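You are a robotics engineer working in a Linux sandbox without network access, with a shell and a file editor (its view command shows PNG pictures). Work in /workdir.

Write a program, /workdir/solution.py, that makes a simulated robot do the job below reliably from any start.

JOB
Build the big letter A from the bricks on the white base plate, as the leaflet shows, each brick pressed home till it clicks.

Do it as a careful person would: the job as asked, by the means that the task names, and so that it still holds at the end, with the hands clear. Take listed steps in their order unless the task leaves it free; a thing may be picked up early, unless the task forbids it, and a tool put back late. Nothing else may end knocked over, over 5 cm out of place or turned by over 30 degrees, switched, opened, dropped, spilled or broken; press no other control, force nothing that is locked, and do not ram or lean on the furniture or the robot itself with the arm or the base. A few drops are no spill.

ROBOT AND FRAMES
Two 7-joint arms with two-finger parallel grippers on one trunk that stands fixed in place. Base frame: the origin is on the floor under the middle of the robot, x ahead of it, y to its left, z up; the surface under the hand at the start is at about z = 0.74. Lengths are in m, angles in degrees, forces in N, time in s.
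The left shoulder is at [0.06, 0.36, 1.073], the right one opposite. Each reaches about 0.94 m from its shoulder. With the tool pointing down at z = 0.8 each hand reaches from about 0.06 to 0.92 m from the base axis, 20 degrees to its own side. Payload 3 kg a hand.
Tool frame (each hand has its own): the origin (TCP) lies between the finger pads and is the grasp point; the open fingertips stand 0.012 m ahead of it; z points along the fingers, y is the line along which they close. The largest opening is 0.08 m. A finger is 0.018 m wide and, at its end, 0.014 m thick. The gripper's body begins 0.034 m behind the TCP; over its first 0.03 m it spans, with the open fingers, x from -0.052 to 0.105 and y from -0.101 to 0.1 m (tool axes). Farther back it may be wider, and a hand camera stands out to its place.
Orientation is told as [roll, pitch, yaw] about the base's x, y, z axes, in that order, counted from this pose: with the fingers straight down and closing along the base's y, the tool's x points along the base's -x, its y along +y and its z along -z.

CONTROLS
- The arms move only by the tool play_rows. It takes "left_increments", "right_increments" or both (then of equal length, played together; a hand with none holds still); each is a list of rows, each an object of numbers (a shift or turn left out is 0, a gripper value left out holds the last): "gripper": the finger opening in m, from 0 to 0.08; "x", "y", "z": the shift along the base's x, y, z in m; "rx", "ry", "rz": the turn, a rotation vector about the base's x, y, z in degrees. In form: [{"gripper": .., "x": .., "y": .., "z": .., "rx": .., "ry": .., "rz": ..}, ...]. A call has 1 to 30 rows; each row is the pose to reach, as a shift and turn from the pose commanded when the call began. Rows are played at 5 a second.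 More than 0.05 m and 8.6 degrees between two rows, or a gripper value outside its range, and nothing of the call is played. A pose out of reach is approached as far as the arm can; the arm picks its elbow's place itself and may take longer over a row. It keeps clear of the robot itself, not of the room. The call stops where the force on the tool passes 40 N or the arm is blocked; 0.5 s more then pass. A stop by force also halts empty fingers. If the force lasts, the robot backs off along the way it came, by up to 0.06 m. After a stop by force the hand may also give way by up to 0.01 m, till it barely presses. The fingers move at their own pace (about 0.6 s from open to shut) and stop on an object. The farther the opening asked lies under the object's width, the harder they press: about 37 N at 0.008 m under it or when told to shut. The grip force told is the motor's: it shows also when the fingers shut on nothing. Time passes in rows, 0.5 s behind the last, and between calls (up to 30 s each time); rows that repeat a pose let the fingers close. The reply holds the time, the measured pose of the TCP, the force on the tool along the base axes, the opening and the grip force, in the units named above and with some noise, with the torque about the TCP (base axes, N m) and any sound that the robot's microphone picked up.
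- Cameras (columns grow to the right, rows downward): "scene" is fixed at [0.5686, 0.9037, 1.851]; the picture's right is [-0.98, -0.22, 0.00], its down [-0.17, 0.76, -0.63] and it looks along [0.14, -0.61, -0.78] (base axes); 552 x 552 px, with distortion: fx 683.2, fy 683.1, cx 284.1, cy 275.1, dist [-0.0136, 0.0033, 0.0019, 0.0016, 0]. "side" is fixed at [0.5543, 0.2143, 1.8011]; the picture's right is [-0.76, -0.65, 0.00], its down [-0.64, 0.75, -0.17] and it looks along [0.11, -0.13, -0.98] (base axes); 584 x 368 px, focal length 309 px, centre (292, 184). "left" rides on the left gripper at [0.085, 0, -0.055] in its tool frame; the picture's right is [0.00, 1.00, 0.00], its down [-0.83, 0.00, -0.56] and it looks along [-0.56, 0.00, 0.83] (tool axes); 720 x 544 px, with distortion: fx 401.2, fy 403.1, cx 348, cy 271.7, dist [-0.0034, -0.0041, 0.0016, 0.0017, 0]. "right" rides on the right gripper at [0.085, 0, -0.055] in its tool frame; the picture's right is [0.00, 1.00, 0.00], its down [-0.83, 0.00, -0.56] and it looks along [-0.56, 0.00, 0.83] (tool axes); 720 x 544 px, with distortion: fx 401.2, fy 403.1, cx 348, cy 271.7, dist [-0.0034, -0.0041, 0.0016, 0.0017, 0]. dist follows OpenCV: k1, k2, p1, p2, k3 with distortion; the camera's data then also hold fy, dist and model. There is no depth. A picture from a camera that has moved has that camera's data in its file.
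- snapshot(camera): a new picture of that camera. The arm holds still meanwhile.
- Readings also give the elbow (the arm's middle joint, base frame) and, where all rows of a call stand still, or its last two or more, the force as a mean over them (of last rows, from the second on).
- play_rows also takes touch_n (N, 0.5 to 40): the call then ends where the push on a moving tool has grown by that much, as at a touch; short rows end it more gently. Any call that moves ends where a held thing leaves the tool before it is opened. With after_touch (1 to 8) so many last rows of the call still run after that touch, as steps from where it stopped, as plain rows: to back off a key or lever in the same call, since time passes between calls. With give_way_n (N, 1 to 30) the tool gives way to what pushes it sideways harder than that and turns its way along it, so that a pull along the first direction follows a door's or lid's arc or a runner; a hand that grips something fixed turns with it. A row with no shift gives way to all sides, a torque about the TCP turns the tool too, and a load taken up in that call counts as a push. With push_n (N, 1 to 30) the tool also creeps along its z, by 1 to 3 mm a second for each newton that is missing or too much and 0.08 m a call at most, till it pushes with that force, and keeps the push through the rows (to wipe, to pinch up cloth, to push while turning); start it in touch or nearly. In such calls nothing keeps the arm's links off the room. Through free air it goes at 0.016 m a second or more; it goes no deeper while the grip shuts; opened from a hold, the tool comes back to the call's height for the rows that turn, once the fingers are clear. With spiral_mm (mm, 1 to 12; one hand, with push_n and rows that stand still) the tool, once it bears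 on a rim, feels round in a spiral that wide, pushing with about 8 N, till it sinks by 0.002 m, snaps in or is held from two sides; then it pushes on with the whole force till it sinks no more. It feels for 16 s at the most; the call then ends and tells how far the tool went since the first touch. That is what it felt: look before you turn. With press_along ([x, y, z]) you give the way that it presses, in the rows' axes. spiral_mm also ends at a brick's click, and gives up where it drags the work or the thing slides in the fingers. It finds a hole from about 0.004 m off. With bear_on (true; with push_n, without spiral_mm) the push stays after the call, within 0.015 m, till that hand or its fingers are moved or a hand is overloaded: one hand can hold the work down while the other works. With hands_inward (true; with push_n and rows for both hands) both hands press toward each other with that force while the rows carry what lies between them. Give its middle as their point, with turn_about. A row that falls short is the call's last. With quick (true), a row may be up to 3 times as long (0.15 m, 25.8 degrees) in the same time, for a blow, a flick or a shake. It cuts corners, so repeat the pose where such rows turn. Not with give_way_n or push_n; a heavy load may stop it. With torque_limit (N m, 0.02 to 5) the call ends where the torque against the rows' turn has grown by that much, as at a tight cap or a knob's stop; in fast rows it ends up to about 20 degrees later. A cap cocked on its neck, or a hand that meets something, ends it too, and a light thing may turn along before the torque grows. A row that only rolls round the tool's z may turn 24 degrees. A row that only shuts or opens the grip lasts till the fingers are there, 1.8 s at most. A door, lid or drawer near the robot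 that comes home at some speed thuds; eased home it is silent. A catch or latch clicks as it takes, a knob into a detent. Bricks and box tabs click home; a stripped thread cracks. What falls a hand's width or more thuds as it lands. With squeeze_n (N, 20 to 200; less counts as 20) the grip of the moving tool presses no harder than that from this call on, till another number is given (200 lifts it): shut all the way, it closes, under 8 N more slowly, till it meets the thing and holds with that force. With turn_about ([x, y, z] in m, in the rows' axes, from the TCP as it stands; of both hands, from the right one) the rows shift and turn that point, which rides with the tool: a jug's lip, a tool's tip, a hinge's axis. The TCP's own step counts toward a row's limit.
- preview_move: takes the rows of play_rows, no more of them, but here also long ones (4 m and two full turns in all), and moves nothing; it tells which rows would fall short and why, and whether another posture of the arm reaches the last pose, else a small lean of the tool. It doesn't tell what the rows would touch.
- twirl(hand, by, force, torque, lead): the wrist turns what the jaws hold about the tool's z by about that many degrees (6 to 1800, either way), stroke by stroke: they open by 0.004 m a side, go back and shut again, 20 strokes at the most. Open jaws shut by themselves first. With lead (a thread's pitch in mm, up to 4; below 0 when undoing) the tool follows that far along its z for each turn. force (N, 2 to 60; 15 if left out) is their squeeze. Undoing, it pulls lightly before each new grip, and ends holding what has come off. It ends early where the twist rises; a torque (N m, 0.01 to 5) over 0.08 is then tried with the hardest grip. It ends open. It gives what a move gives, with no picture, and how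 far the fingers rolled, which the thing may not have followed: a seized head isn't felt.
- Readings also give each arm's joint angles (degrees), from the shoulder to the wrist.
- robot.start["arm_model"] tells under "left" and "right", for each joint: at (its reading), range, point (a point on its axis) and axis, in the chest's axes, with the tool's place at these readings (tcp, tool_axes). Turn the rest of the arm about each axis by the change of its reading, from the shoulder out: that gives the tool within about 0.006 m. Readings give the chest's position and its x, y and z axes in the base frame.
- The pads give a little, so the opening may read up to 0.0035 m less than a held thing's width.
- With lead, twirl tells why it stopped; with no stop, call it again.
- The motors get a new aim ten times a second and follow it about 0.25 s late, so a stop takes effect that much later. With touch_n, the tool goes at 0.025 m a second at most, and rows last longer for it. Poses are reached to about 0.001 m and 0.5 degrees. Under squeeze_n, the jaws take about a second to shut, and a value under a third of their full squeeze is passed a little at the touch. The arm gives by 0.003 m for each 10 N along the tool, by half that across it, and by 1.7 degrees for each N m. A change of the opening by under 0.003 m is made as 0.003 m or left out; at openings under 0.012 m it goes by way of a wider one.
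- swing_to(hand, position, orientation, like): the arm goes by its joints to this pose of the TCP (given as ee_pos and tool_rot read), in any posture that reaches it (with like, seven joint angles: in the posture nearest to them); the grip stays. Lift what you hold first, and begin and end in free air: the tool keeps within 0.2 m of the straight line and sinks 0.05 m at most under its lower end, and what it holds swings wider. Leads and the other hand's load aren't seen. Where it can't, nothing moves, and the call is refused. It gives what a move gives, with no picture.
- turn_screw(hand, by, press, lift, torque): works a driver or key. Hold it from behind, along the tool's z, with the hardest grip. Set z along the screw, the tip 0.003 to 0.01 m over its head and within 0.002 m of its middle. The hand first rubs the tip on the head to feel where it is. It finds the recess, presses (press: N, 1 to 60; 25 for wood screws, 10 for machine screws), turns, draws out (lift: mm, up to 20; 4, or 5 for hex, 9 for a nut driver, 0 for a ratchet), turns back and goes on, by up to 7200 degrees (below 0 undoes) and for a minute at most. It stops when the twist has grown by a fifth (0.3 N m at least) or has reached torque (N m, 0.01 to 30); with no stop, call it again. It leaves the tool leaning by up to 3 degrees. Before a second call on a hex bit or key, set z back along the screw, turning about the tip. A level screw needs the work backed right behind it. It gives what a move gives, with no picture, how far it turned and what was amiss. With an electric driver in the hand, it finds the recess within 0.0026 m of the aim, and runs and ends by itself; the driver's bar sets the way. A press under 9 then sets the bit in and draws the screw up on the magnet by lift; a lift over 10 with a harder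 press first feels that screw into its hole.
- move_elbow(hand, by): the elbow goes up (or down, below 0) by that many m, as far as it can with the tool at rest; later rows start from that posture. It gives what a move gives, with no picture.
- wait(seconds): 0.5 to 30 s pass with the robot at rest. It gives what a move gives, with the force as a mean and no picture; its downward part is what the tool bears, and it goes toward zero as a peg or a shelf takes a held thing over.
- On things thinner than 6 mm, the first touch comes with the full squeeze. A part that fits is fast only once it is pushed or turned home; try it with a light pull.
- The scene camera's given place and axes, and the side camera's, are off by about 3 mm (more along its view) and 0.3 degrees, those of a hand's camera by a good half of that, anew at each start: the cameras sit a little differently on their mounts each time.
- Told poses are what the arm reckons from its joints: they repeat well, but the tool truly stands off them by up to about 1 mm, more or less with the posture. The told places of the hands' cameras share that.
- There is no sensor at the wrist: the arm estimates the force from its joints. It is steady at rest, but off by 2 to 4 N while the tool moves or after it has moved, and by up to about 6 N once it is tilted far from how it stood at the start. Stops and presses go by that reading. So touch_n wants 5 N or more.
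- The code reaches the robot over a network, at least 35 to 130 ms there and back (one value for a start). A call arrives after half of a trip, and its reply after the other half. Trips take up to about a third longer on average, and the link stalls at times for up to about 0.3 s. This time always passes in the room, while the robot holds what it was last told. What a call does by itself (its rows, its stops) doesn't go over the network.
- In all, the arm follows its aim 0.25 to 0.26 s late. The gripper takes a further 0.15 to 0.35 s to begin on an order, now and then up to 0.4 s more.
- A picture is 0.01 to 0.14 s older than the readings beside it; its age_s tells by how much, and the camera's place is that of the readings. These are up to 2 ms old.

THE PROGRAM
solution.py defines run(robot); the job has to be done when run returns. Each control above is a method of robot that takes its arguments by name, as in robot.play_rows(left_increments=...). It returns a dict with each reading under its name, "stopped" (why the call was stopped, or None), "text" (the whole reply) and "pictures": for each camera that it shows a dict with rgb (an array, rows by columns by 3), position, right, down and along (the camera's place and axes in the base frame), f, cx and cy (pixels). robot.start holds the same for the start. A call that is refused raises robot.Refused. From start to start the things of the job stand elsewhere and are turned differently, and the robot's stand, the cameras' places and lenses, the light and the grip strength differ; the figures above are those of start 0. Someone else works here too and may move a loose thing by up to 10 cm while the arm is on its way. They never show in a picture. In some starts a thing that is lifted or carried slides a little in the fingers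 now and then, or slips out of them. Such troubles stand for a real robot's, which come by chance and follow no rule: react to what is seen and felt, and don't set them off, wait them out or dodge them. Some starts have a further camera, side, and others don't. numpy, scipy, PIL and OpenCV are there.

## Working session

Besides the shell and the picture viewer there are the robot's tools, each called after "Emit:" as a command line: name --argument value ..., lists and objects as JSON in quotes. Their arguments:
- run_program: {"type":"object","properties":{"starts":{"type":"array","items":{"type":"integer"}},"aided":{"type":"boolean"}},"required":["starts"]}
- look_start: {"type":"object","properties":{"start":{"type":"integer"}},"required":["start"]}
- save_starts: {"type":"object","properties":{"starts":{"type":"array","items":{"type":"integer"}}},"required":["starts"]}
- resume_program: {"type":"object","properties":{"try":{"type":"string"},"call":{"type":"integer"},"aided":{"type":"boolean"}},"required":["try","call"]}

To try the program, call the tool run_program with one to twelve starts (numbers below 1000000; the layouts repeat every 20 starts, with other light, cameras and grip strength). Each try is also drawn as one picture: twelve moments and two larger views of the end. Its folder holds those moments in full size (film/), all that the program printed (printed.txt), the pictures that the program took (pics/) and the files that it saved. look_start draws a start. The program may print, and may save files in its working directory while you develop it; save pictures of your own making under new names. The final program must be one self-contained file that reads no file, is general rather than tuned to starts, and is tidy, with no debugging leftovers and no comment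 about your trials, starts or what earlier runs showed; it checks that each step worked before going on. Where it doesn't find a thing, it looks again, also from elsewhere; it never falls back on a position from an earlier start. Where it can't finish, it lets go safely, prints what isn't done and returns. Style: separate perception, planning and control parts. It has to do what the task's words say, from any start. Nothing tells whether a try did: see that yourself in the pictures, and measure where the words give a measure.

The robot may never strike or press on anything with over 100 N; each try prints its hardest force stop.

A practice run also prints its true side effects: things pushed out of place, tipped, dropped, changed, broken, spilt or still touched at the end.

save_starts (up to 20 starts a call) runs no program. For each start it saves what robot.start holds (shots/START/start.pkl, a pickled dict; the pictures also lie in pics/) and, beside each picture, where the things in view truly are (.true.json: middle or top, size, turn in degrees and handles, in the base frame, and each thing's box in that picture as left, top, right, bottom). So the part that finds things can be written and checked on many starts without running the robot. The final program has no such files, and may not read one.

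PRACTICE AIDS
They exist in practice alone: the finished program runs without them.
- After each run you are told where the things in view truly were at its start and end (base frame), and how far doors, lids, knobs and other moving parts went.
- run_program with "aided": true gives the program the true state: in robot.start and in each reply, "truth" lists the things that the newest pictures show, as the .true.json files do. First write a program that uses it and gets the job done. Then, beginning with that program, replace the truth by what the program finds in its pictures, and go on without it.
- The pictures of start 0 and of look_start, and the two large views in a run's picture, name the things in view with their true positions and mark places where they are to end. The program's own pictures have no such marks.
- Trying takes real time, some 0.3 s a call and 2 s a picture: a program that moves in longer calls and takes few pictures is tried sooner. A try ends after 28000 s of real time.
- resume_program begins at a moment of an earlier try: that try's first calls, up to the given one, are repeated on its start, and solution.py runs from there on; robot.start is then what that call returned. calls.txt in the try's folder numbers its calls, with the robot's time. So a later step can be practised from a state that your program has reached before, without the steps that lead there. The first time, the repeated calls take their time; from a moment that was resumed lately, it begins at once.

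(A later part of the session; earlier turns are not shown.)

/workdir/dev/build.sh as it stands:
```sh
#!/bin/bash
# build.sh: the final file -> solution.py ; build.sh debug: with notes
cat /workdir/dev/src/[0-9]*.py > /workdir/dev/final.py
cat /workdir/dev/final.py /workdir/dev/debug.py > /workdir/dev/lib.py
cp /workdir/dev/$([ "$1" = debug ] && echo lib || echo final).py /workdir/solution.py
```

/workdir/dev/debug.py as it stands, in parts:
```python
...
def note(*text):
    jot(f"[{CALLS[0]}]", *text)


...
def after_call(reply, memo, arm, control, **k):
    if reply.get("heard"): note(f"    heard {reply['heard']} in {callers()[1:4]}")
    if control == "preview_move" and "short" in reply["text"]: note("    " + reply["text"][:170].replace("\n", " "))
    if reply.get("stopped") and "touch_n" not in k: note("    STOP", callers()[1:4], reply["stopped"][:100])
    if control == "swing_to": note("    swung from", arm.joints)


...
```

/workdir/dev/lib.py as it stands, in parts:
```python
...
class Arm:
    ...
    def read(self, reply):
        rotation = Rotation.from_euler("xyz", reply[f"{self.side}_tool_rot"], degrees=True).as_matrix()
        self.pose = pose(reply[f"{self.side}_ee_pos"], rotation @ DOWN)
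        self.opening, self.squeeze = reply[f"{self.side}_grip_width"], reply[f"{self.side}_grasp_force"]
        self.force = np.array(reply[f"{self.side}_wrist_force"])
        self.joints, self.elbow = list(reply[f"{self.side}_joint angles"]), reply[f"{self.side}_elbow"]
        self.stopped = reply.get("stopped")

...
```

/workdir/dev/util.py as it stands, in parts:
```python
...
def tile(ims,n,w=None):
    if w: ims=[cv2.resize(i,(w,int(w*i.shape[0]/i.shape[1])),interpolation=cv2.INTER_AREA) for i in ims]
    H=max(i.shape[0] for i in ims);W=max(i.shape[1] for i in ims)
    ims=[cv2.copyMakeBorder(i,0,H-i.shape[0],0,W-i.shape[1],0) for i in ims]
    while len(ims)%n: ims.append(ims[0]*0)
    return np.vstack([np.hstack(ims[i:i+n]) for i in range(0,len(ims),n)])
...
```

Emit:
run_program --starts '[80,81,82,83,84,85,86,87,88,89,90,91]'

```text
start 80: the program ran to its end; ended at 601 s after 495 calls; force stops 2, the hardest at 54 N; side effects: none; picture: runs/031_start80/film.png
truly, at the start (base frame, m): white base plate middle [0.741, 0.082, 0.745], turned 36.0 degrees; blue two-by-three brick middle [0.707, -0.214, 0.757], turned -108.0 degrees; blue two-by-three brick middle [0.641, -0.117, 0.757], turned -95.0 degrees; orange two-by-three brick middle [0.709, -0.315, 0.757], turned -117.0 degrees; orange two-by-three brick middle [0.582, 0.445, 0.757], turned -90.0 degrees; red two-by-three brick middle [0.625, -0.197, 0.757], turned -103.0 degrees; red two-by-three brick middle [0.724, -0.134, 0.757], turned -95.0 degrees; green two-by-three brick middle [0.676, 0.287, 0.757], turned -81.0 degrees; green two-by-three brick middle [0.587, 0.363, 0.757], turned -82.0 degrees; yellow two-by-ten brick middle [0.753, 0.406, 0.757],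 turned -87.0 degrees; blue two-by-three brick middle [0.671, 0.369, 0.757], turned -87.0 degrees; blue two-by-three brick middle [0.666, 0.45, 0.757], turned -84.0 degrees; orange two-by-three brick middle [0.773, -0.312, 0.757], turned -108.0 degrees; orange two-by-three brick middle [0.608, -0.278, 0.757], turned -101.0 degrees; pink two-by-six brick middle [0.799, -0.184, 0.757], turned -105.0 degrees; pink two-by-two sloped brick middle [0.593, 0.281, 0.757], turned -81.0 degrees
truly, at the end (base frame, m): white base plate middle [0.742, 0.084, 0.745], turned 35.0 degrees; blue two-by-three brick middle [0.775, 0.107, 0.854], turned -145.0 degrees; blue two-by-three brick middle [0.801, 0.126, 0.758], turned 35.0 degrees; orange two-by-three brick middle [0.801, 0.126, 0.777], turned -145.0 degrees; orange two-by-three brick middle [0.683, 0.043, 0.777], turned -145.0 degrees; red two-by-three brick middle [0.696, 0.052, 0.796], turned -145.0 degrees; red two-by-three brick middle [0.788, 0.116, 0.796], turned 35.0 degrees; green two-by-three brick middle [0.788, 0.116, 0.816], turned -145.0 degrees; green two-by-three brick middle [0.696, 0.052, 0.816], turned -145.0 degrees; yellow two-by-ten brick middle [0.742, 0.084, 0.835], turned -145.0 degrees; blue two-by-three brick middle [0.683, 0.043, 0.758], turned -145.0 degrees; blue two-by-three brick middle [0.709, 0.061, 0.854], turned -145.0 degrees; orange two-by-three brick middle [0.709, 0.061, 0.873], turned -145.0 degrees; orange two-by-three brick middle [0.775, 0.107, 0.873], turned -145.0 degrees; pink two-by-six brick middle [0.742, 0.084, 0.893], turned -145.0 degrees; pink two-by-two sloped brick middle [0.729, 0.075, 0.912], turned -145.0 degrees
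The letter A is built.

start 81: the program ran to its end; ended at 650 s after 526 calls; force stops 0; side effects: none; picture: runs/031_start81/film.png
truly, at the start (base frame, m): white base plate middle [0.658, 0.075, 0.745], turned -151.0 degrees; blue two-by-three brick middle [0.572, -0.203, 0.757], turned -15.0 degrees; blue two-by-three brick middle [0.475, -0.146, 0.757], turned -78.0 degrees; orange two-by-three brick middle [0.573, -0.302, 0.757], turned -83.0 degrees; orange two-by-three brick middle [0.494, 0.432, 0.757], turned -73.0 degrees; red two-by-three brick middle [0.482, -0.227, 0.757], turned -86.0 degrees; red two-by-three brick middle [0.559, -0.139, 0.757], turned -78.0 degrees; green two-by-three brick middle [0.63, 0.308, 0.757], turned -64.0 degrees; green two-by-three brick middle [0.523, 0.355, 0.757], turned -64.0 degrees; yellow two-by-ten brick middle [0.668, 0.444, 0.757], turned -70.0 degrees; blue two-by-three brick middle [0.587, 0.386, 0.757], turned -96.0 degrees; blue two-by-three brick middle [0.572, 0.461, 0.757], turned -67.0 degrees; orange two-by-three brick middle [0.656, -0.295, 0.757], turned -91.0 degrees; orange two-by-three brick middle [0.489, -0.309, 0.757], turned -84.0 degrees; pink two-by-six brick middle [0.645, -0.165, 0.757], turned -88.0 degrees; pink two-by-two sloped brick middle [0.552, 0.278, 0.757], turned -64.0 degrees
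truly, at the end (base frame, m): white base plate middle [0.653, 0.072, 0.745], turned -151.0 degrees; blue two-by-three brick middle [0.618, 0.053, 0.854], turned 29.0 degrees; blue two-by-three brick middle [0.688, 0.091, 0.854], turned -151.0 degrees; orange two-by-three brick middle [0.688, 0.091, 0.873], turned -151.0 degrees; orange two-by-three brick middle [0.59, 0.037, 0.777], turned -151.0 degrees; red two-by-three brick middle [0.702, 0.099, 0.797], turned -151.0 degrees; red two-by-three brick middle [0.604, 0.045, 0.796], turned -151.0 degrees; green two-by-three brick middle [0.702, 0.099, 0.816], turned -151.0 degrees; green two-by-three brick middle [0.604, 0.045, 0.816], turned -151.0 degrees; yellow two-by-ten brick middle [0.653, 0.072, 0.835], turned -151.0 degrees; blue two-by-three brick middle [0.59, 0.037, 0.758], turned -151.0 degrees; blue two-by-three brick middle [0.716, 0.107, 0.758], turned 29.0 degrees; orange two-by-three brick middle [0.618, 0.053, 0.873], turned -151.0 degrees; orange two-by-three brick middle [0.716, 0.107, 0.777], turned -151.0 degrees; pink two-by-six brick middle [0.653, 0.072, 0.893], turned -151.0 degrees; pink two-by-two sloped brick middle [0.639, 0.064, 0.912], turned -151.0 degrees
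Setback: the pink sloped 2x2 brick didn't go down its studs.
Setback: no way was found to take a pink sloped 2x2 brick.
The letter A is built.

start 82: the program ran to its end; ended at 518 s after 424 calls; force stops 1, the hardest at 40 N; side effects: none; picture: runs/031_start82/film.png
truly, at the start (base frame, m): white base plate middle [0.612, -0.014, 0.745], turned 160.0 degrees; blue two-by-three brick middle [0.514, -0.294, 0.757], turned -11.0 degrees; blue two-by-three brick middle [0.445, -0.192, 0.757], turned -84.0 degrees; orange two-by-three brick middle [0.547, -0.355, 0.757], turned 131.0 degrees; orange two-by-three brick middle [0.475, 0.436, 0.757], turned -101.0 degrees; red two-by-three brick middle [0.443, -0.274, 0.757], turned -92.0 degrees; red two-by-three brick middle [0.529, -0.194, 0.757], turned -85.0 degrees; green two-by-three brick middle [0.537, 0.262, 0.757], turned -92.0 degrees; green two-by-three brick middle [0.465, 0.355, 0.757], turned -93.0 degrees; yellow two-by-ten brick middle [0.635, 0.364, 0.757], turned -98.0 degrees; blue two-by-three brick middle [0.563, 0.369, 0.757], turned 173.0 degrees; blue two-by-three brick middle [0.559, 0.425, 0.757], turned -95.0 degrees; orange two-by-three brick middle [0.609, -0.36, 0.757], turned -97.0 degrees; orange two-by-three brick middle [0.441, -0.356, 0.757], turned -90.0 degrees; pink two-by-six brick middle [0.612, -0.23, 0.757], turned -94.0 degrees; pink two-by-two sloped brick middle [0.454, 0.273, 0.757], turned -92.0 degrees
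truly, at the end (base frame, m): white base plate middle [0.609, -0.018, 0.745], turned 160.0 degrees; blue two-by-three brick middle [0.676, -0.043, 0.758], turned -20.0 degrees; blue two-by-three brick middle [0.541, 0.007, 0.758], turned -20.0 degrees; orange two-by-three brick middle [0.676, -0.043, 0.777], turned 160.0 degrees; orange two-by-three brick middle [0.571, -0.004, 0.873], turned -20.0 degrees; red two-by-three brick middle [0.556, 0.002, 0.796], turned -20.0 degrees; red two-by-three brick middle [0.661, -0.037, 0.796], turned -20.0 degrees; green two-by-three brick middle [0.556, 0.001, 0.816], turned -20.0 degrees; green two-by-three brick middle [0.661, -0.037, 0.816], turned -20.0 degrees; yellow two-by-ten brick middle [0.609, -0.018, 0.835], turned -20.0 degrees; blue two-by-three brick middle [0.571, -0.004, 0.854], turned 160.0 degrees; blue two-by-three brick middle [0.646, -0.032, 0.854], turned -20.0 degrees; orange two-by-three brick middle [0.541, 0.007, 0.777], turned -20.0 degrees; orange two-by-three brick middle [0.646, -0.032, 0.873], turned -20.0 degrees; pink two-by-six brick middle [0.609, -0.018, 0.893], turned -20.0 degrees; pink two-by-two sloped brick middle [0.624, -0.023, 0.912], turned -20.0 degrees
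The letter A is built.

start 83: the program ran to its end; ended at 533 s after 429 calls; force stops 1, the hardest at 40 N; side effects: none; picture: runs/031_start83/film.png
truly, at the start (base frame, m): white base plate middle [0.606, -0.004, 0.745], turned -26.0 degrees; blue two-by-three brick middle [0.497, -0.267, 0.757], turned -117.0 degrees; blue two-by-three brick middle [0.456, -0.183, 0.757], turned -93.0 degrees; orange two-by-three brick middle [0.493, -0.349, 0.757], turned 103.0 degrees; orange two-by-three brick middle [0.461, 0.41, 0.757], turned -87.0 degrees; red two-by-three brick middle [0.442, -0.263, 0.757], turned -101.0 degrees; red two-by-three brick middle [0.539, -0.197, 0.757], turned -93.0 degrees; green two-by-three brick middle [0.564, 0.257, 0.757], turned -78.0 degrees; green two-by-three brick middle [0.471, 0.328, 0.757], turned -78.0 degrees; yellow two-by-ten brick middle [0.634, 0.38, 0.757], turned -84.0 degrees; blue two-by-three brick middle [0.538, 0.344, 0.757], turned -175.0 degrees; blue two-by-three brick middle [0.544, 0.419, 0.757], turned -81.0 degrees; orange two-by-three brick middle [0.594, -0.373, 0.757], turned -106.0 degrees; orange two-by-three brick middle [0.428, -0.344, 0.757], turned -99.0 degrees; pink two-by-six brick middle [0.616, -0.245, 0.757], turned -103.0 degrees; pink two-by-two sloped brick middle [0.48, 0.247, 0.757], turned -78.0 degrees
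truly, at the end (base frame, m): white base plate middle [0.604, -0.007, 0.745], turned -25.0 degrees; blue two-by-three brick middle [0.568, 0.01, 0.854], turned -25.0 degrees; blue two-by-three brick middle [0.64, -0.023, 0.854], turned -25.0 degrees; orange two-by-three brick middle [0.539, 0.024, 0.777], turned 155.0 degrees; orange two-by-three brick middle [0.669, -0.037, 0.777], turned -25.0 degrees; red two-by-three brick middle [0.553, 0.017, 0.796], turned -25.0 degrees; red two-by-three brick middle [0.655, -0.03, 0.796], turned -25.0 degrees; green two-by-three brick middle [0.553, 0.017, 0.816], turned -25.0 degrees; green two-by-three brick middle [0.655, -0.03, 0.816], turned -25.0 degrees; yellow two-by-ten brick middle [0.604, -0.007, 0.835], turned -25.0 degrees; blue two-by-three brick middle [0.669, -0.037, 0.758], turned 155.0 degrees; blue two-by-three brick middle [0.539, 0.024, 0.758], turned -25.0 degrees; orange two-by-three brick middle [0.568, 0.01, 0.873], turned -25.0 degrees; orange two-by-three brick middle [0.64, -0.023, 0.873], turned -25.0 degrees; pink two-by-six brick middle [0.604, -0.006, 0.893], turned -25.0 degrees; pink two-by-two sloped brick middle [0.59, 0.0, 0.912], turned 155.0 degrees
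The letter A is built.

start 84: the program ran to its end; ended at 508 s after 436 calls; force stops 0; side effects: none; picture: runs/031_start84/film.png
truly, at the start (base frame, m): white base plate middle [0.595, 0.006, 0.745], turned -150.0 degrees; blue two-by-three brick middle [0.541, -0.326, 0.757], turned 16.0 degrees; blue two-by-three brick middle [0.477, -0.25, 0.757], turned -78.0 degrees; orange two-by-three brick middle [0.576, -0.424, 0.757], turned 98.0 degrees; orange two-by-three brick middle [0.481, 0.357, 0.757], turned -82.0 degrees; red two-by-three brick middle [0.485, -0.332, 0.757], turned -86.0 degrees; red two-by-three brick middle [0.561, -0.243, 0.757], turned -78.0 degrees; green two-by-three brick middle [0.598, 0.214, 0.757], turned -72.0 degrees; green two-by-three brick middle [0.498, 0.277, 0.757], turned -73.0 degrees; yellow two-by-ten brick middle [0.656, 0.343, 0.757], turned -78.0 degrees; blue two-by-three brick middle [0.581, 0.295, 0.757], turned -78.0 degrees; blue two-by-three brick middle [0.564, 0.375, 0.757], turned -76.0 degrees; orange two-by-three brick middle [0.659, -0.399, 0.757], turned -91.0 degrees; orange two-by-three brick middle [0.492, -0.414, 0.757], turned -84.0 degrees; pink two-by-six brick middle [0.648, -0.269, 0.757], turned -88.0 degrees; pink two-by-two sloped brick middle [0.515, 0.197, 0.757], turned -73.0 degrees
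truly, at the end (base frame, m): white base plate middle [0.591, 0.007, 0.745], turned -151.0 degrees; blue two-by-three brick middle [0.528, -0.028, 0.758], turned 29.0 degrees; blue two-by-three brick middle [0.654, 0.042, 0.758], turned -151.0 degrees; orange two-by-three brick middle [0.557, -0.013, 0.873], turned 29.0 degrees; orange two-by-three brick middle [0.528, -0.028, 0.777], turned -151.0 degrees; red two-by-three brick middle [0.64, 0.034, 0.796], turned -151.0 degrees; red two-by-three brick middle [0.542, -0.021, 0.796], turned -151.0 degrees; green two-by-three brick middle [0.64, 0.034, 0.816], turned -151.0 degrees; green two-by-three brick middle [0.542, -0.021, 0.816], turned -151.0 degrees; yellow two-by-ten brick middle [0.591, 0.007, 0.835], turned -151.0 degrees; blue two-by-three brick middle [0.556, -0.013, 0.854], turned -151.0 degrees; blue two-by-three brick middle [0.626, 0.026, 0.854], turned -151.0 degrees; orange two-by-three brick middle [0.626, 0.026, 0.873], turned -151.0 degrees; orange two-by-three brick middle [0.654, 0.042, 0.777], turned -151.0 degrees; pink two-by-six brick middle [0.591, 0.007, 0.893], turned -151.0 degrees; pink two-by-two sloped brick middle [0.577, -0.001, 0.912], turned -151.0 degrees
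The letter A is built.

start 85: the program ran to its end; ended at 550 s after 432 calls; force stops 1, the hardest at 40 N; side effects: none; picture: runs/031_start85/film.png
truly, at the start (base frame, m): white base plate middle [0.489, -0.069, 0.745], turned -149.0 degrees; blue two-by-three brick middle [0.435, -0.339, 0.757], turned 170.0 degrees; blue two-by-three brick middle [0.383, -0.244, 0.757], turned -84.0 degrees; orange two-by-three brick middle [0.463, -0.41, 0.757], turned -89.0 degrees; orange two-by-three brick middle [0.398, 0.317, 0.757], turned -78.0 degrees; red two-by-three brick middle [0.381, -0.326, 0.757], turned -92.0 degrees; red two-by-three brick middle [0.467, -0.246, 0.757], turned -85.0 degrees; green two-by-three brick middle [0.524, 0.183, 0.757], turned -68.0 degrees; green two-by-three brick middle [0.42, 0.238, 0.757], turned -69.0 degrees; yellow two-by-ten brick middle [0.573, 0.315, 0.757], turned -74.0 degrees; blue two-by-three brick middle [0.501, 0.261, 0.757], turned -74.0 degrees; blue two-by-three brick middle [0.478, 0.34, 0.757], turned -71.0 degrees; orange two-by-three brick middle [0.547, -0.412, 0.757], turned -97.0 degrees; orange two-by-three brick middle [0.379, -0.408, 0.757], turned -91.0 degrees; pink two-by-six brick middle [0.55, -0.282, 0.757], turned -94.0 degrees; pink two-by-two sloped brick middle [0.443, 0.159, 0.757], turned -69.0 degrees
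truly, at the end (base frame, m): white base plate middle [0.483, -0.072, 0.745], turned -149.0 degrees; blue two-by-three brick middle [0.422, -0.109, 0.758], turned -149.0 degrees; blue two-by-three brick middle [0.545, -0.036, 0.758], turned -149.0 degrees; orange two-by-three brick middle [0.545, -0.036, 0.777], turned -149.0 degrees; orange two-by-three brick middle [0.518, -0.052, 0.873], turned -149.0 degrees; red two-by-three brick middle [0.531, -0.044, 0.797], turned -149.0 degrees; red two-by-three brick middle [0.435, -0.101, 0.796], turned -149.0 degrees; green two-by-three brick middle [0.531, -0.044, 0.816], turned -149.0 degrees; green two-by-three brick middle [0.435, -0.101, 0.816], turned -149.0 degrees; yellow two-by-ten brick middle [0.483, -0.072, 0.835], turned -149.0 degrees; blue two-by-three brick middle [0.449, -0.093, 0.854], turned -149.0 degrees; blue two-by-three brick middle [0.518, -0.052, 0.854], turned -149.0 degrees; orange two-by-three brick middle [0.422, -0.109, 0.777], turned -149.0 degrees; orange two-by-three brick middle [0.449, -0.093, 0.873], turned -149.0 degrees; pink two-by-six brick middle [0.483, -0.072, 0.893], turned -149.0 degrees; pink two-by-two sloped brick middle [0.497, -0.064, 0.912], turned 31.0 degrees
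The letter A is built.

start 86: the program ran to its end; ended at 539 s after 435 calls; force stops 0; side effects: none; picture: runs/031_start86/film.png
truly, at the start (base frame, m): white base plate middle [0.64, 0.041, 0.745], turned 162.0 degrees; blue two-by-three brick middle [0.647, -0.278, 0.757], turned -100.0 degrees; blue two-by-three brick middle [0.568, -0.191, 0.757], turned -87.0 degrees; orange two-by-three brick middle [0.665, -0.349, 0.757], turned 12.0 degrees; orange two-by-three brick middle [0.571, 0.393, 0.757], turned -93.0 degrees; red two-by-three brick middle [0.563, -0.273, 0.757], turned -94.0 degrees; red two-by-three brick middle [0.652, -0.197, 0.757], turned -87.0 degrees; green two-by-three brick middle [0.656, 0.23, 0.757], turned -84.0 degrees; green two-by-three brick middle [0.572, 0.311, 0.757], turned -85.0 degrees; yellow two-by-ten brick middle [0.739, 0.345, 0.757], turned -90.0 degrees; blue two-by-three brick middle [0.683, 0.323, 0.757], turned 18.0 degrees; blue two-by-three brick middle [0.655, 0.394, 0.757], turned -87.0 degrees; orange two-by-three brick middle [0.725, -0.366, 0.757], turned -100.0 degrees; orange two-by-three brick middle [0.558, -0.355, 0.757], turned -93.0 degrees; pink two-by-six brick middle [0.733, -0.236, 0.757], turned -97.0 degrees; pink two-by-two sloped brick middle [0.572, 0.229, 0.757], turned -84.0 degrees
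truly, at the end (base frame, m): white base plate middle [0.638, 0.043, 0.745], turned 163.0 degrees; blue two-by-three brick middle [0.707, 0.022, 0.758], turned 163.0 degrees; blue two-by-three brick middle [0.569, 0.064, 0.758], turned -17.0 degrees; orange two-by-three brick middle [0.677, 0.032, 0.873], turned -17.0 degrees; orange two-by-three brick middle [0.707, 0.022, 0.777], turned -17.0 degrees; red two-by-three brick middle [0.585, 0.059, 0.796], turned -17.0 degrees; red two-by-three brick middle [0.692, 0.027, 0.796], turned -17.0 degrees; green two-by-three brick middle [0.585, 0.06, 0.816], turned -17.0 degrees; green two-by-three brick middle [0.692, 0.027, 0.816], turned -17.0 degrees; yellow two-by-ten brick middle [0.638, 0.043, 0.835], turned -17.0 degrees; blue two-by-three brick middle [0.677, 0.032, 0.854], turned -17.0 degrees; blue two-by-three brick middle [0.6, 0.055, 0.854], turned -17.0 degrees; orange two-by-three brick middle [0.6, 0.055, 0.873], turned -17.0 degrees; orange two-by-three brick middle [0.569, 0.064, 0.777], turned -17.0 degrees; pink two-by-six brick middle [0.638, 0.044, 0.893], turned -17.0 degrees; pink two-by-two sloped brick middle [0.654, 0.039, 0.912], turned -17.0 degrees
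The letter A is built.

start 87: the program ran to its end; ended at 578 s after 478 calls; force stops 0; side effects: none; picture: runs/031_start87/film.png
truly, at the start (base frame, m): white base plate middle [0.576, -0.041, 0.745], turned -14.0 degrees; blue two-by-three brick middle [0.581, -0.36, 0.757], turned -106.0 degrees; blue two-by-three brick middle [0.513, -0.265, 0.757], turned -93.0 degrees; orange two-by-three brick middle [0.567, -0.441, 0.757], turned -98.0 degrees; orange two-by-three brick middle [0.499, 0.296, 0.757], turned -82.0 degrees; red two-by-three brick middle [0.499, -0.345, 0.757], turned -101.0 degrees; red two-by-three brick middle [0.596, -0.279, 0.757], turned -93.0 degrees; green two-by-three brick middle [0.614, 0.153, 0.757], turned -73.0 degrees; green two-by-three brick middle [0.515, 0.216, 0.757], turned -74.0 degrees; yellow two-by-ten brick middle [0.673, 0.281, 0.757], turned -79.0 degrees; blue two-by-three brick middle [0.587, 0.228, 0.757], turned 40.0 degrees; blue two-by-three brick middle [0.581, 0.313, 0.757], turned -76.0 degrees; orange two-by-three brick middle [0.65, -0.455, 0.757], turned -106.0 degrees; orange two-by-three brick middle [0.484, -0.426, 0.757], turned -99.0 degrees; pink two-by-six brick middle [0.672, -0.327, 0.757], turned -103.0 degrees; pink two-by-two sloped brick middle [0.532, 0.136, 0.757], turned -73.0 degrees
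truly, at the end (base frame, m): white base plate middle [0.578, -0.039, 0.745], turned -14.0 degrees; blue two-by-three brick middle [0.508, -0.022, 0.758], turned 166.0 degrees; blue two-by-three brick middle [0.648, -0.056, 0.758], turned -14.0 degrees; orange two-by-three brick middle [0.508, -0.022, 0.777], turned -14.0 degrees; orange two-by-three brick middle [0.617, -0.048, 0.873], turned -14.0 degrees; red two-by-three brick middle [0.523, -0.026, 0.797], turned -14.0 degrees; red two-by-three brick middle [0.632, -0.052, 0.796], turned -14.0 degrees; green two-by-three brick middle [0.524, -0.026, 0.816], turned -14.0 degrees; green two-by-three brick middle [0.632, -0.052, 0.816], turned -14.0 degrees; yellow two-by-ten brick middle [0.578, -0.039, 0.835], turned -14.0 degrees; blue two-by-three brick middle [0.617, -0.048, 0.854], turned -14.0 degrees; blue two-by-three brick middle [0.539, -0.029, 0.854], turned -14.0 degrees; orange two-by-three brick middle [0.539, -0.029, 0.873], turned 166.0 degrees; orange two-by-three brick middle [0.648, -0.056, 0.777], turned 166.0 degrees; pink two-by-six brick middle [0.578, -0.038, 0.893], turned 166.0 degrees; pink two-by-two sloped brick middle [0.594, -0.042, 0.912], turned -13.0 degrees
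The letter A is built.

start 88: the program ran to its end; ended at 536 s after 440 calls; force stops 0; side effects: none; picture: runs/031_start88/film.png
truly, at the start (base frame, m): white base plate middle [0.626, 0.005, 0.745], turned -95.0 degrees; blue two-by-three brick middle [0.581, -0.279, 0.757], turned -90.0 degrees; blue two-by-three brick middle [0.489, -0.207, 0.757], turned -77.0 degrees; orange two-by-three brick middle [0.59, -0.361, 0.757], turned -82.0 degrees; orange two-by-three brick middle [0.483, 0.403, 0.757], turned -99.0 degrees; red two-by-three brick middle [0.498, -0.288, 0.757], turned -85.0 degrees; red two-by-three brick middle [0.573, -0.198, 0.757], turned -77.0 degrees; green two-by-three brick middle [0.553, 0.232, 0.757], turned -89.0 degrees; green two-by-three brick middle [0.476, 0.321, 0.757], turned -90.0 degrees; yellow two-by-ten brick middle [0.646, 0.339, 0.757], turned -95.0 degrees; blue two-by-three brick middle [0.565, 0.323, 0.757], turned -89.0 degrees; blue two-by-three brick middle [0.567, 0.396, 0.757], turned -92.0 degrees; orange two-by-three brick middle [0.674, -0.352, 0.757], turned -90.0 degrees; orange two-by-three brick middle [0.506, -0.37, 0.757], turned -83.0 degrees; pink two-by-six brick middle [0.66, -0.223, 0.757], turned -87.0 degrees; pink two-by-two sloped brick middle [0.469, 0.24, 0.757], turned -90.0 degrees
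truly, at the end (base frame, m): white base plate middle [0.627, 0.003, 0.745], turned -95.0 degrees; blue two-by-three brick middle [0.624, -0.037, 0.854], turned -95.0 degrees; blue two-by-three brick middle [0.63, 0.043, 0.854], turned -94.0 degrees; orange two-by-three brick middle [0.63, 0.043, 0.873], turned -94.0 degrees; orange two-by-three brick middle [0.621, -0.069, 0.777], turned -95.0 degrees; red two-by-three brick middle [0.631, 0.059, 0.796], turned -95.0 degrees; red two-by-three brick middle [0.622, -0.053, 0.796], turned -95.0 degrees; green two-by-three brick middle [0.631, 0.059, 0.816], turned -95.0 degrees; green two-by-three brick middle [0.622, -0.053, 0.816], turned -95.0 degrees; yellow two-by-ten brick middle [0.627, 0.003, 0.835], turned -95.0 degrees; blue two-by-three brick middle [0.621, -0.069, 0.758], turned -95.0 degrees; blue two-by-three brick middle [0.633, 0.075, 0.758], turned -95.0 degrees; orange two-by-three brick middle [0.624, -0.037, 0.873], turned -94.0 degrees; orange two-by-three brick middle [0.633, 0.075, 0.777], turned -95.0 degrees; pink two-by-six brick middle [0.627, 0.003, 0.893], turned -95.0 degrees; pink two-by-two sloped brick middle [0.626, -0.013, 0.912], turned -95.0 degrees
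The letter A is built.

start 89: the program ran to its end; ended at 502 s after 428 calls; force stops 1, the hardest at 40 N; side effects: none; picture: runs/031_start89/film.png
truly, at the start (base frame, m): white base plate middle [0.67, 0.035, 0.745], turned -145.0 degrees; blue two-by-three brick middle [0.566, -0.274, 0.757], turned 84.0 degrees; blue two-by-three brick middle [0.488, -0.201, 0.757], turned -81.0 degrees; orange two-by-three brick middle [0.577, -0.363, 0.757], turned -86.0 degrees; orange two-by-three brick middle [0.531, 0.436, 0.757], turned -104.0 degrees; red two-by-three brick middle [0.49, -0.283, 0.757], turned -89.0 degrees; red two-by-three brick middle [0.572, -0.199, 0.757], turned -82.0 degrees; green two-by-three brick middle [0.586, 0.26, 0.757], turned -94.0 degrees; green two-by-three brick middle [0.517, 0.355, 0.757], turned -95.0 degrees; yellow two-by-ten brick middle [0.688, 0.358, 0.757], turned -100.0 degrees; blue two-by-three brick middle [0.6, 0.341, 0.757], turned -100.0 degrees; blue two-by-three brick middle [0.614, 0.421, 0.757], turned -97.0 degrees; orange two-by-three brick middle [0.661, -0.36, 0.757], turned -94.0 degrees; orange two-by-three brick middle [0.493, -0.365, 0.757], turned -87.0 degrees; pink two-by-six brick middle [0.657, -0.23, 0.757], turned -91.0 degrees; pink two-by-two sloped brick middle [0.503, 0.274, 0.757], turned -95.0 degrees
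truly, at the end (base frame, m): white base plate middle [0.666, 0.036, 0.745], turned -145.0 degrees; blue two-by-three brick middle [0.699, 0.058, 0.854], turned 35.0 degrees; blue two-by-three brick middle [0.607, -0.005, 0.758], turned -145.0 degrees; orange two-by-three brick middle [0.634, 0.013, 0.873], turned -145.0 degrees; orange two-by-three brick middle [0.607, -0.005, 0.777], turned -145.0 degrees; red two-by-three brick middle [0.712, 0.068, 0.797], turned -145.0 degrees; red two-by-three brick middle [0.62, 0.004, 0.796], turned -145.0 degrees; green two-by-three brick middle [0.712, 0.068, 0.816], turned -145.0 degrees; green two-by-three brick middle [0.62, 0.004, 0.816], turned -145.0 degrees; yellow two-by-ten brick middle [0.666, 0.036, 0.835], turned -145.0 degrees; blue two-by-three brick middle [0.633, 0.013, 0.854], turned -145.0 degrees; blue two-by-three brick middle [0.725, 0.077, 0.758], turned -145.0 degrees; orange two-by-three brick middle [0.725, 0.077, 0.777], turned -145.0 degrees; orange two-by-three brick middle [0.699, 0.058, 0.873], turned -145.0 degrees; pink two-by-six brick middle [0.666, 0.035, 0.893], turned -145.0 degrees; pink two-by-two sloped brick middle [0.653, 0.026, 0.912], turned -145.0 degrees
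The letter A is built.

start 90: the program ran to its end; ended at 524 s after 454 calls; force stops 2, the hardest at 60 N; side effects: none; picture: runs/031_start90/film.png
truly, at the start (base frame, m): white base plate middle [0.536, 0.05, 0.745], turned 156.0 degrees; blue two-by-three brick middle [0.553, -0.242, 0.757], turned 1.0 degrees; blue two-by-three brick middle [0.46, -0.179, 0.757], turned -86.0 degrees; orange two-by-three brick middle [0.524, -0.357, 0.757], turned -23.0 degrees; orange two-by-three brick middle [0.461, 0.429, 0.757], turned -98.0 degrees; red two-by-three brick middle [0.455, -0.261, 0.757], turned -94.0 degrees; red two-by-three brick middle [0.544, -0.184, 0.757], turned -87.0 degrees; green two-by-three brick middle [0.532, 0.259, 0.757], turned -89.0 degrees; green two-by-three brick middle [0.454, 0.348, 0.757], turned -90.0 degrees; yellow two-by-ten brick middle [0.625, 0.366, 0.757], turned -95.0 degrees; blue two-by-three brick middle [0.565, 0.338, 0.757], turned -136.0 degrees; blue two-by-three brick middle [0.545, 0.422, 0.757], turned -92.0 degrees; orange two-by-three brick middle [0.618, -0.352, 0.757], turned -99.0 degrees; orange two-by-three brick middle [0.45, -0.343, 0.757], turned -92.0 degrees; pink two-by-six brick middle [0.626, -0.222, 0.757], turned -96.0 degrees; pink two-by-two sloped brick middle [0.448, 0.266, 0.757], turned -89.0 degrees
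truly, at the end (base frame, m): white base plate middle [0.538, 0.052, 0.745], turned 156.0 degrees; blue two-by-three brick middle [0.502, 0.068, 0.854], turned 156.0 degrees; blue two-by-three brick middle [0.604, 0.023, 0.758], turned -24.0 degrees; orange two-by-three brick middle [0.502, 0.068, 0.873], turned -24.0 degrees; orange two-by-three brick middle [0.604, 0.023, 0.777], turned -24.0 degrees; red two-by-three brick middle [0.487, 0.074, 0.797], turned -24.0 degrees; red two-by-three brick middle [0.589, 0.029, 0.796], turned -24.0 degrees; green two-by-three brick middle [0.487, 0.074, 0.816], turned -24.0 degrees; green two-by-three brick middle [0.589, 0.029, 0.816], turned -24.0 degrees; yellow two-by-ten brick middle [0.538, 0.052, 0.835], turned -24.0 degrees; blue two-by-three brick middle [0.575, 0.036, 0.854], turned 156.0 degrees; blue two-by-three brick middle [0.472, 0.081, 0.758], turned -24.0 degrees; orange two-by-three brick middle [0.575, 0.036, 0.873], turned -24.0 degrees; orange two-by-three brick middle [0.472, 0.081, 0.777], turned -24.0 degrees; pink two-by-six brick middle [0.538, 0.052, 0.892], turned -24.0 degrees; pink two-by-two sloped brick middle [0.553, 0.046, 0.912], turned -24.0 degrees
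The letter A is built.

start 91: the program ran to its end; ended at 564 s after 469 calls; force stops 0; side effects: none; picture: runs/031_start91/film.png
truly, at the start (base frame, m): white base plate middle [0.661, 0.012, 0.745], turned -17.0 degrees; blue two-by-three brick middle [0.615, -0.33, 0.757], turned -93.0 degrees; blue two-by-three brick middle [0.527, -0.252, 0.757], turned -80.0 degrees; orange two-by-three brick middle [0.619, -0.411, 0.757], turned -85.0 degrees; orange two-by-three brick middle [0.527, 0.333, 0.757], turned -81.0 degrees; red two-by-three brick middle [0.531, -0.334, 0.757], turned -88.0 degrees; red two-by-three brick middle [0.611, -0.248, 0.757], turned -81.0 degrees; green two-by-three brick middle [0.646, 0.192, 0.757], turned -72.0 degrees; green two-by-three brick middle [0.545, 0.253, 0.757], turned -72.0 degrees; yellow two-by-ten brick middle [0.702, 0.322, 0.757], turned -78.0 degrees; blue two-by-three brick middle [0.627, 0.272, 0.757], turned -77.0 degrees; blue two-by-three brick middle [0.609, 0.352, 0.757], turned -75.0 degrees; orange two-by-three brick middle [0.703, -0.407, 0.757], turned -93.0 degrees; orange two-by-three brick middle [0.535, -0.416, 0.757], turned -86.0 degrees; pink two-by-six brick middle [0.696, -0.277, 0.757], turned -90.0 degrees; pink two-by-two sloped brick middle [0.564, 0.173, 0.757], turned -72.0 degrees
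truly, at the end (base frame, m): white base plate middle [0.661, 0.009, 0.745], turned -17.0 degrees; blue two-by-three brick middle [0.73, -0.011, 0.758], turned 163.0 degrees; blue two-by-three brick middle [0.592, 0.03, 0.758], turned -17.0 degrees; orange two-by-three brick middle [0.623, 0.021, 0.873], turned -17.0 degrees; orange two-by-three brick middle [0.699, -0.002, 0.873], turned -17.0 degrees; red two-by-three brick middle [0.607, 0.025, 0.797], turned -17.0 degrees; red two-by-three brick middle [0.715, -0.007, 0.796], turned -17.0 degrees; green two-by-three brick middle [0.607, 0.025, 0.816], turned -17.0 degrees; green two-by-three brick middle [0.715, -0.007, 0.816], turned -17.0 degrees; yellow two-by-ten brick middle [0.661, 0.009, 0.835], turned -17.0 degrees; blue two-by-three brick middle [0.699, -0.002, 0.854], turned -17.0 degrees; blue two-by-three brick middle [0.623, 0.021, 0.854], turned -17.0 degrees; orange two-by-three brick middle [0.592, 0.03, 0.777], turned -17.0 degrees; orange two-by-three brick middle [0.73, -0.011, 0.777], turned -17.0 degrees; pink two-by-six brick middle [0.661, 0.009, 0.893], turned -17.0 degrees; pink two-by-two sloped brick middle [0.676, 0.005, 0.912], turned -17.0 degrees
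The letter A is built.
```

```bash
cd /workdir; ls runs/031_start80; for s in 80 90 82; do echo == $s; grep -n -i -B4 -A3 "stop" runs/031_start$s/calls.txt | head -40 | cut -c1-160; done; tail -120 runs/031_start81/calls.txt | awk '{printf "%s:%s:%s ", $1,$2,substr($4,1,4)}'; ls runs/031_start81/pics | grep png | sort -n | tail -32 | tr '\n' ' '
```

```text
calls.txt
film
film.png
pics
printed.txt
solution.py
== 80
== 90
== 82
407:489.3:prev 408:492.9:play 409:493.0:snap 410:493.1:prev 411:494.3:play 412:494.4:snap 413:494.6:prev 414:495.9:play 415:497.6:play 416:499.3:play 417:499.4:prev 418:503.8:play 419:503.8:snap 420:505.6:play 421:505.7:snap 422:506.6:play 423:509.0:play 424:510.4:play 425:511.4:play 426:512.3:play 427:513.3:play 428:513.4:snap 429:513.8:prev 430:513.9:prev 431:518.5:play 432:518.6:snap 433:518.8:prev 434:520.2:play 435:520.3:snap 436:520.5:prev 437:521.7:play 438:523.5:play 439:524.7:play 440:524.8:prev 441:529.7:play 442:529.8:snap 443:531.6:play 444:531.7:snap 445:532.7:prev 446:533.9:play 447:536.2:play 448:537.4:play 449:538.6:play 450:539.8:play 451:540.9:play 452:542.1:play 453:543.3:play 454:544.2:play 455:545.4:play 456:546.4:play 457:548.1:play 458:549.6:play 459:551.4:play 460:554.0:play 461:555.3:play 462:556.7:play 463:557.7:play 464:558.5:play 465:559.6:play 466:561.6:play 467:564.2:play 468:565.5:play 469:566.9:play 470:567.9:play 471:568.6:play 472:569.8:play 473:571.8:play 474:574.3:play 475:575.7:play 476:577.1:play 477:578.0:play 478:578.8:play 479:579.8:prev 480:581.4:play 481:581.5:snap 482:585.7:prev 483:586.9:play 484:586.9:snap 485:589.0:prev 486:590.3:play 487:590.4:snap 488:597.0:prev 489:599.0:play 490:599.0:snap 491:605.0:prev 492:608.1:play 493:608.2:snap 494:610.4:prev 495:611.8:play 496:611.8:snap 497:622.0:play 498:622.0:prev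 499:622.1:prev 500:623.9:play 501:624.0:snap 502:624.7:prev 503:625.9:play 504:625.9:snap 505:626.4:prev 506:627.7:play 507:629.5:play 508:630.6:play 509:630.7:snap 510:631.5:play 511:631.6:snap 512:632.9:play 513:633.0:snap 514:634.5:play 515:634.6:snap 516:635.6:play 517:638.0:play 518:639.4:play 519:640.4:play 520:641.5:play 521:642.5:play 522:642.6:snap 523:644.6:play 524:645.4:play 525:646.1:play 526:650.3:play 386_right.png 388_right.png 399_right.png 403_right.png 406_right.png 413_right.png 416_right.png 420_right.png 422_right.png 448_right.png 454_left.png 457_left.png 464_left.png 466_left.png 473_left.png 478_left.png 481_left.png 488_left.png 490_left.png 529_left.png 532_left.png 535_left.png 538_left.png 542_right.png 545_left.png 550_left.png 553_left.png 558_left.png 560_left.png 562_left.png 564_left.png 572_left.png 
```

View /workdir/runs/031_start81/film.png

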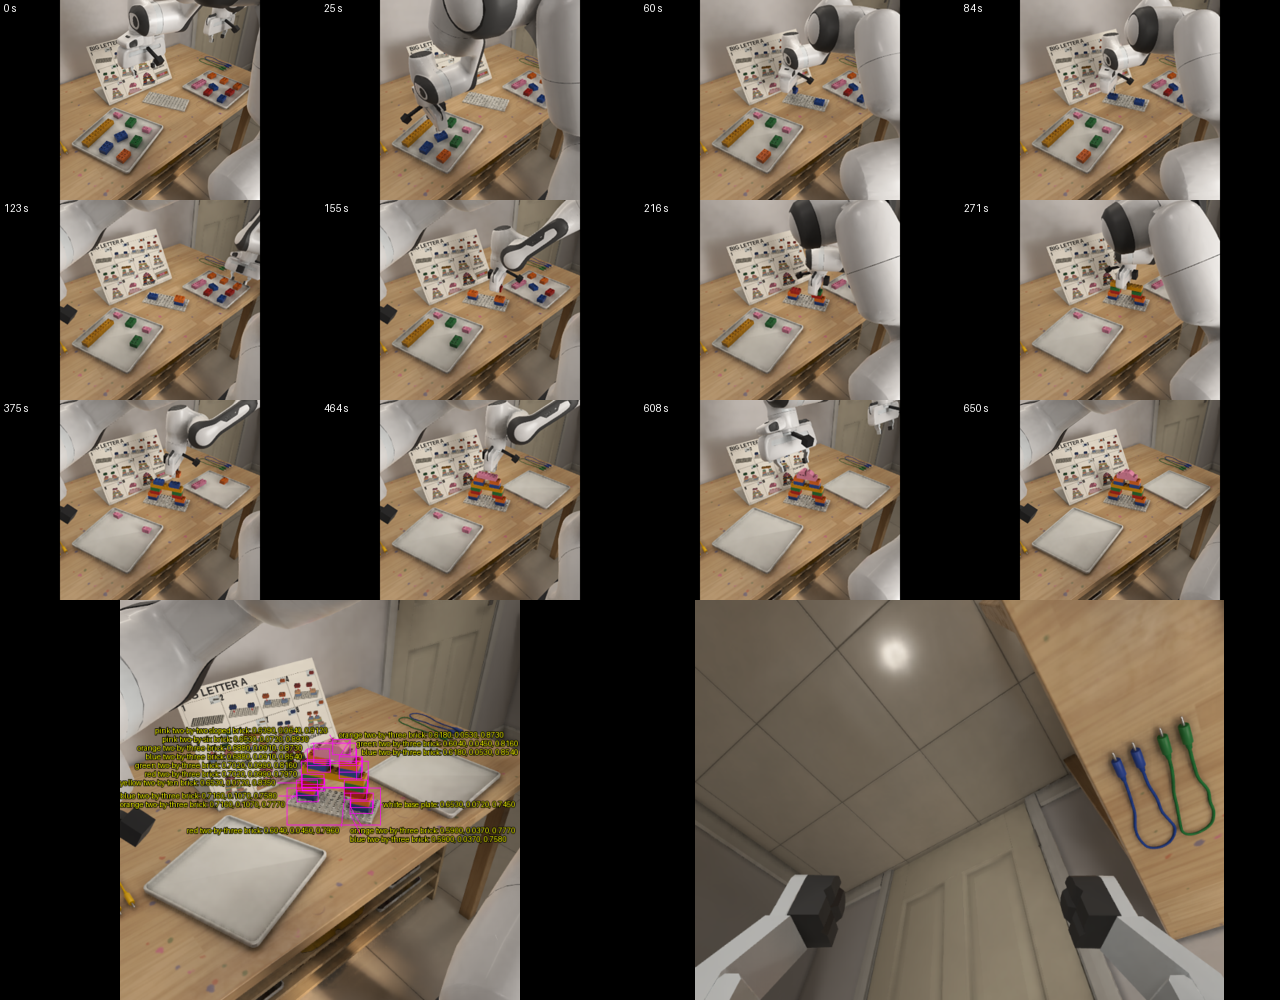

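```bash
cd /workdir/dev && python - <<'EOF'
from util import *
ims=[]
for n in '488_left 490_left 529_left 535_left 542_right 550_left 553_left 558_left 560_left 562_left 564_left 572_left'.split():
    im=cv2.imread(f'/workdir/runs/031_start81/pics/{n}.png'); cv2.putText(im,n,(5,30),0,1,(0,255,255),2); ims.append(im)
cv2.imwrite('a.png',tile(ims,4,490))
EOF
```

```text
(no output)
```

View /workdir/dev/a.png

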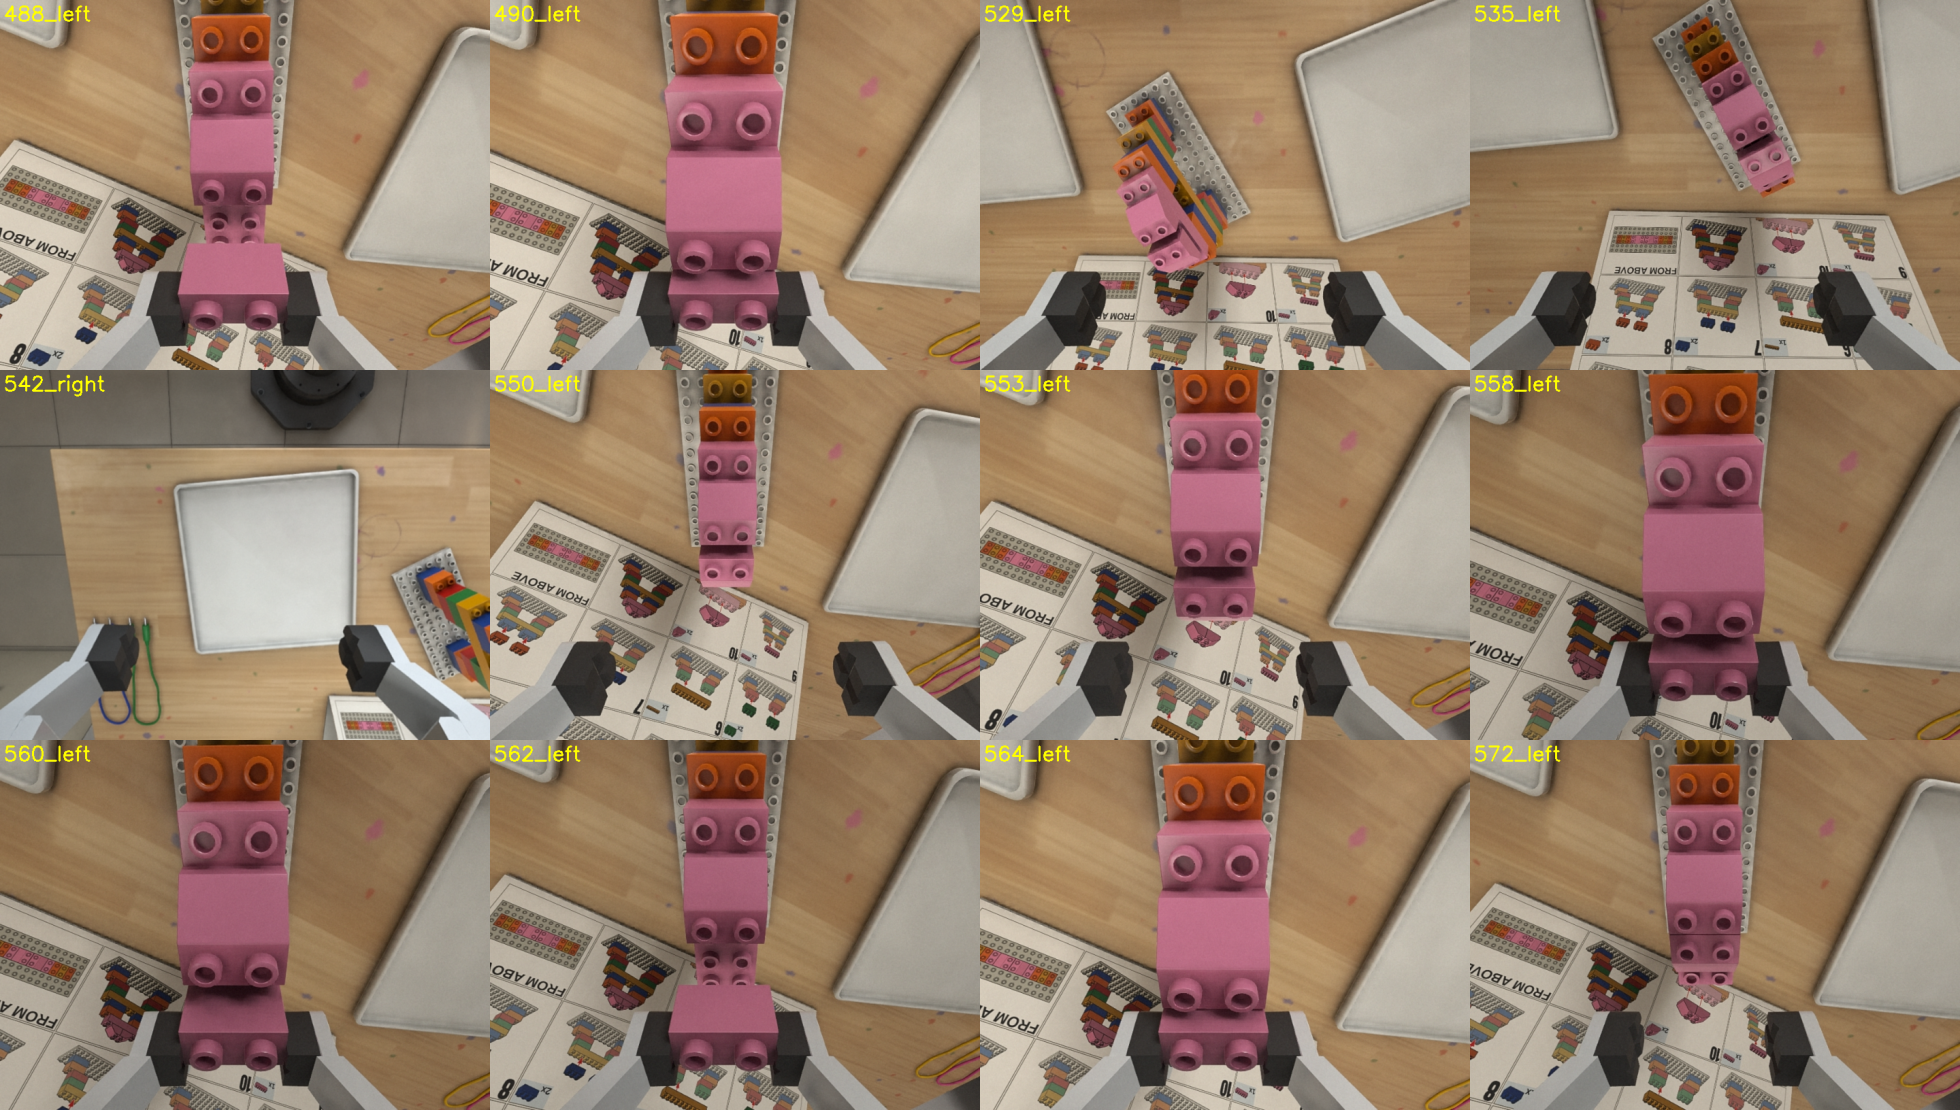

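```bash
cd /workdir && python - <<'EOF'
s=open('dev/debug.py').read()
s=s.replace("""    if reply.get("stopped") and "touch_n" not in k: note(""","""    if reply.get("stopped") and ("touch_n" not in k or "limit" in reply["stopped"]): note(""")
open('dev/debug.py','w').write(s)
EOF
bash dev/build.sh debug
```

```text
(no output)
```

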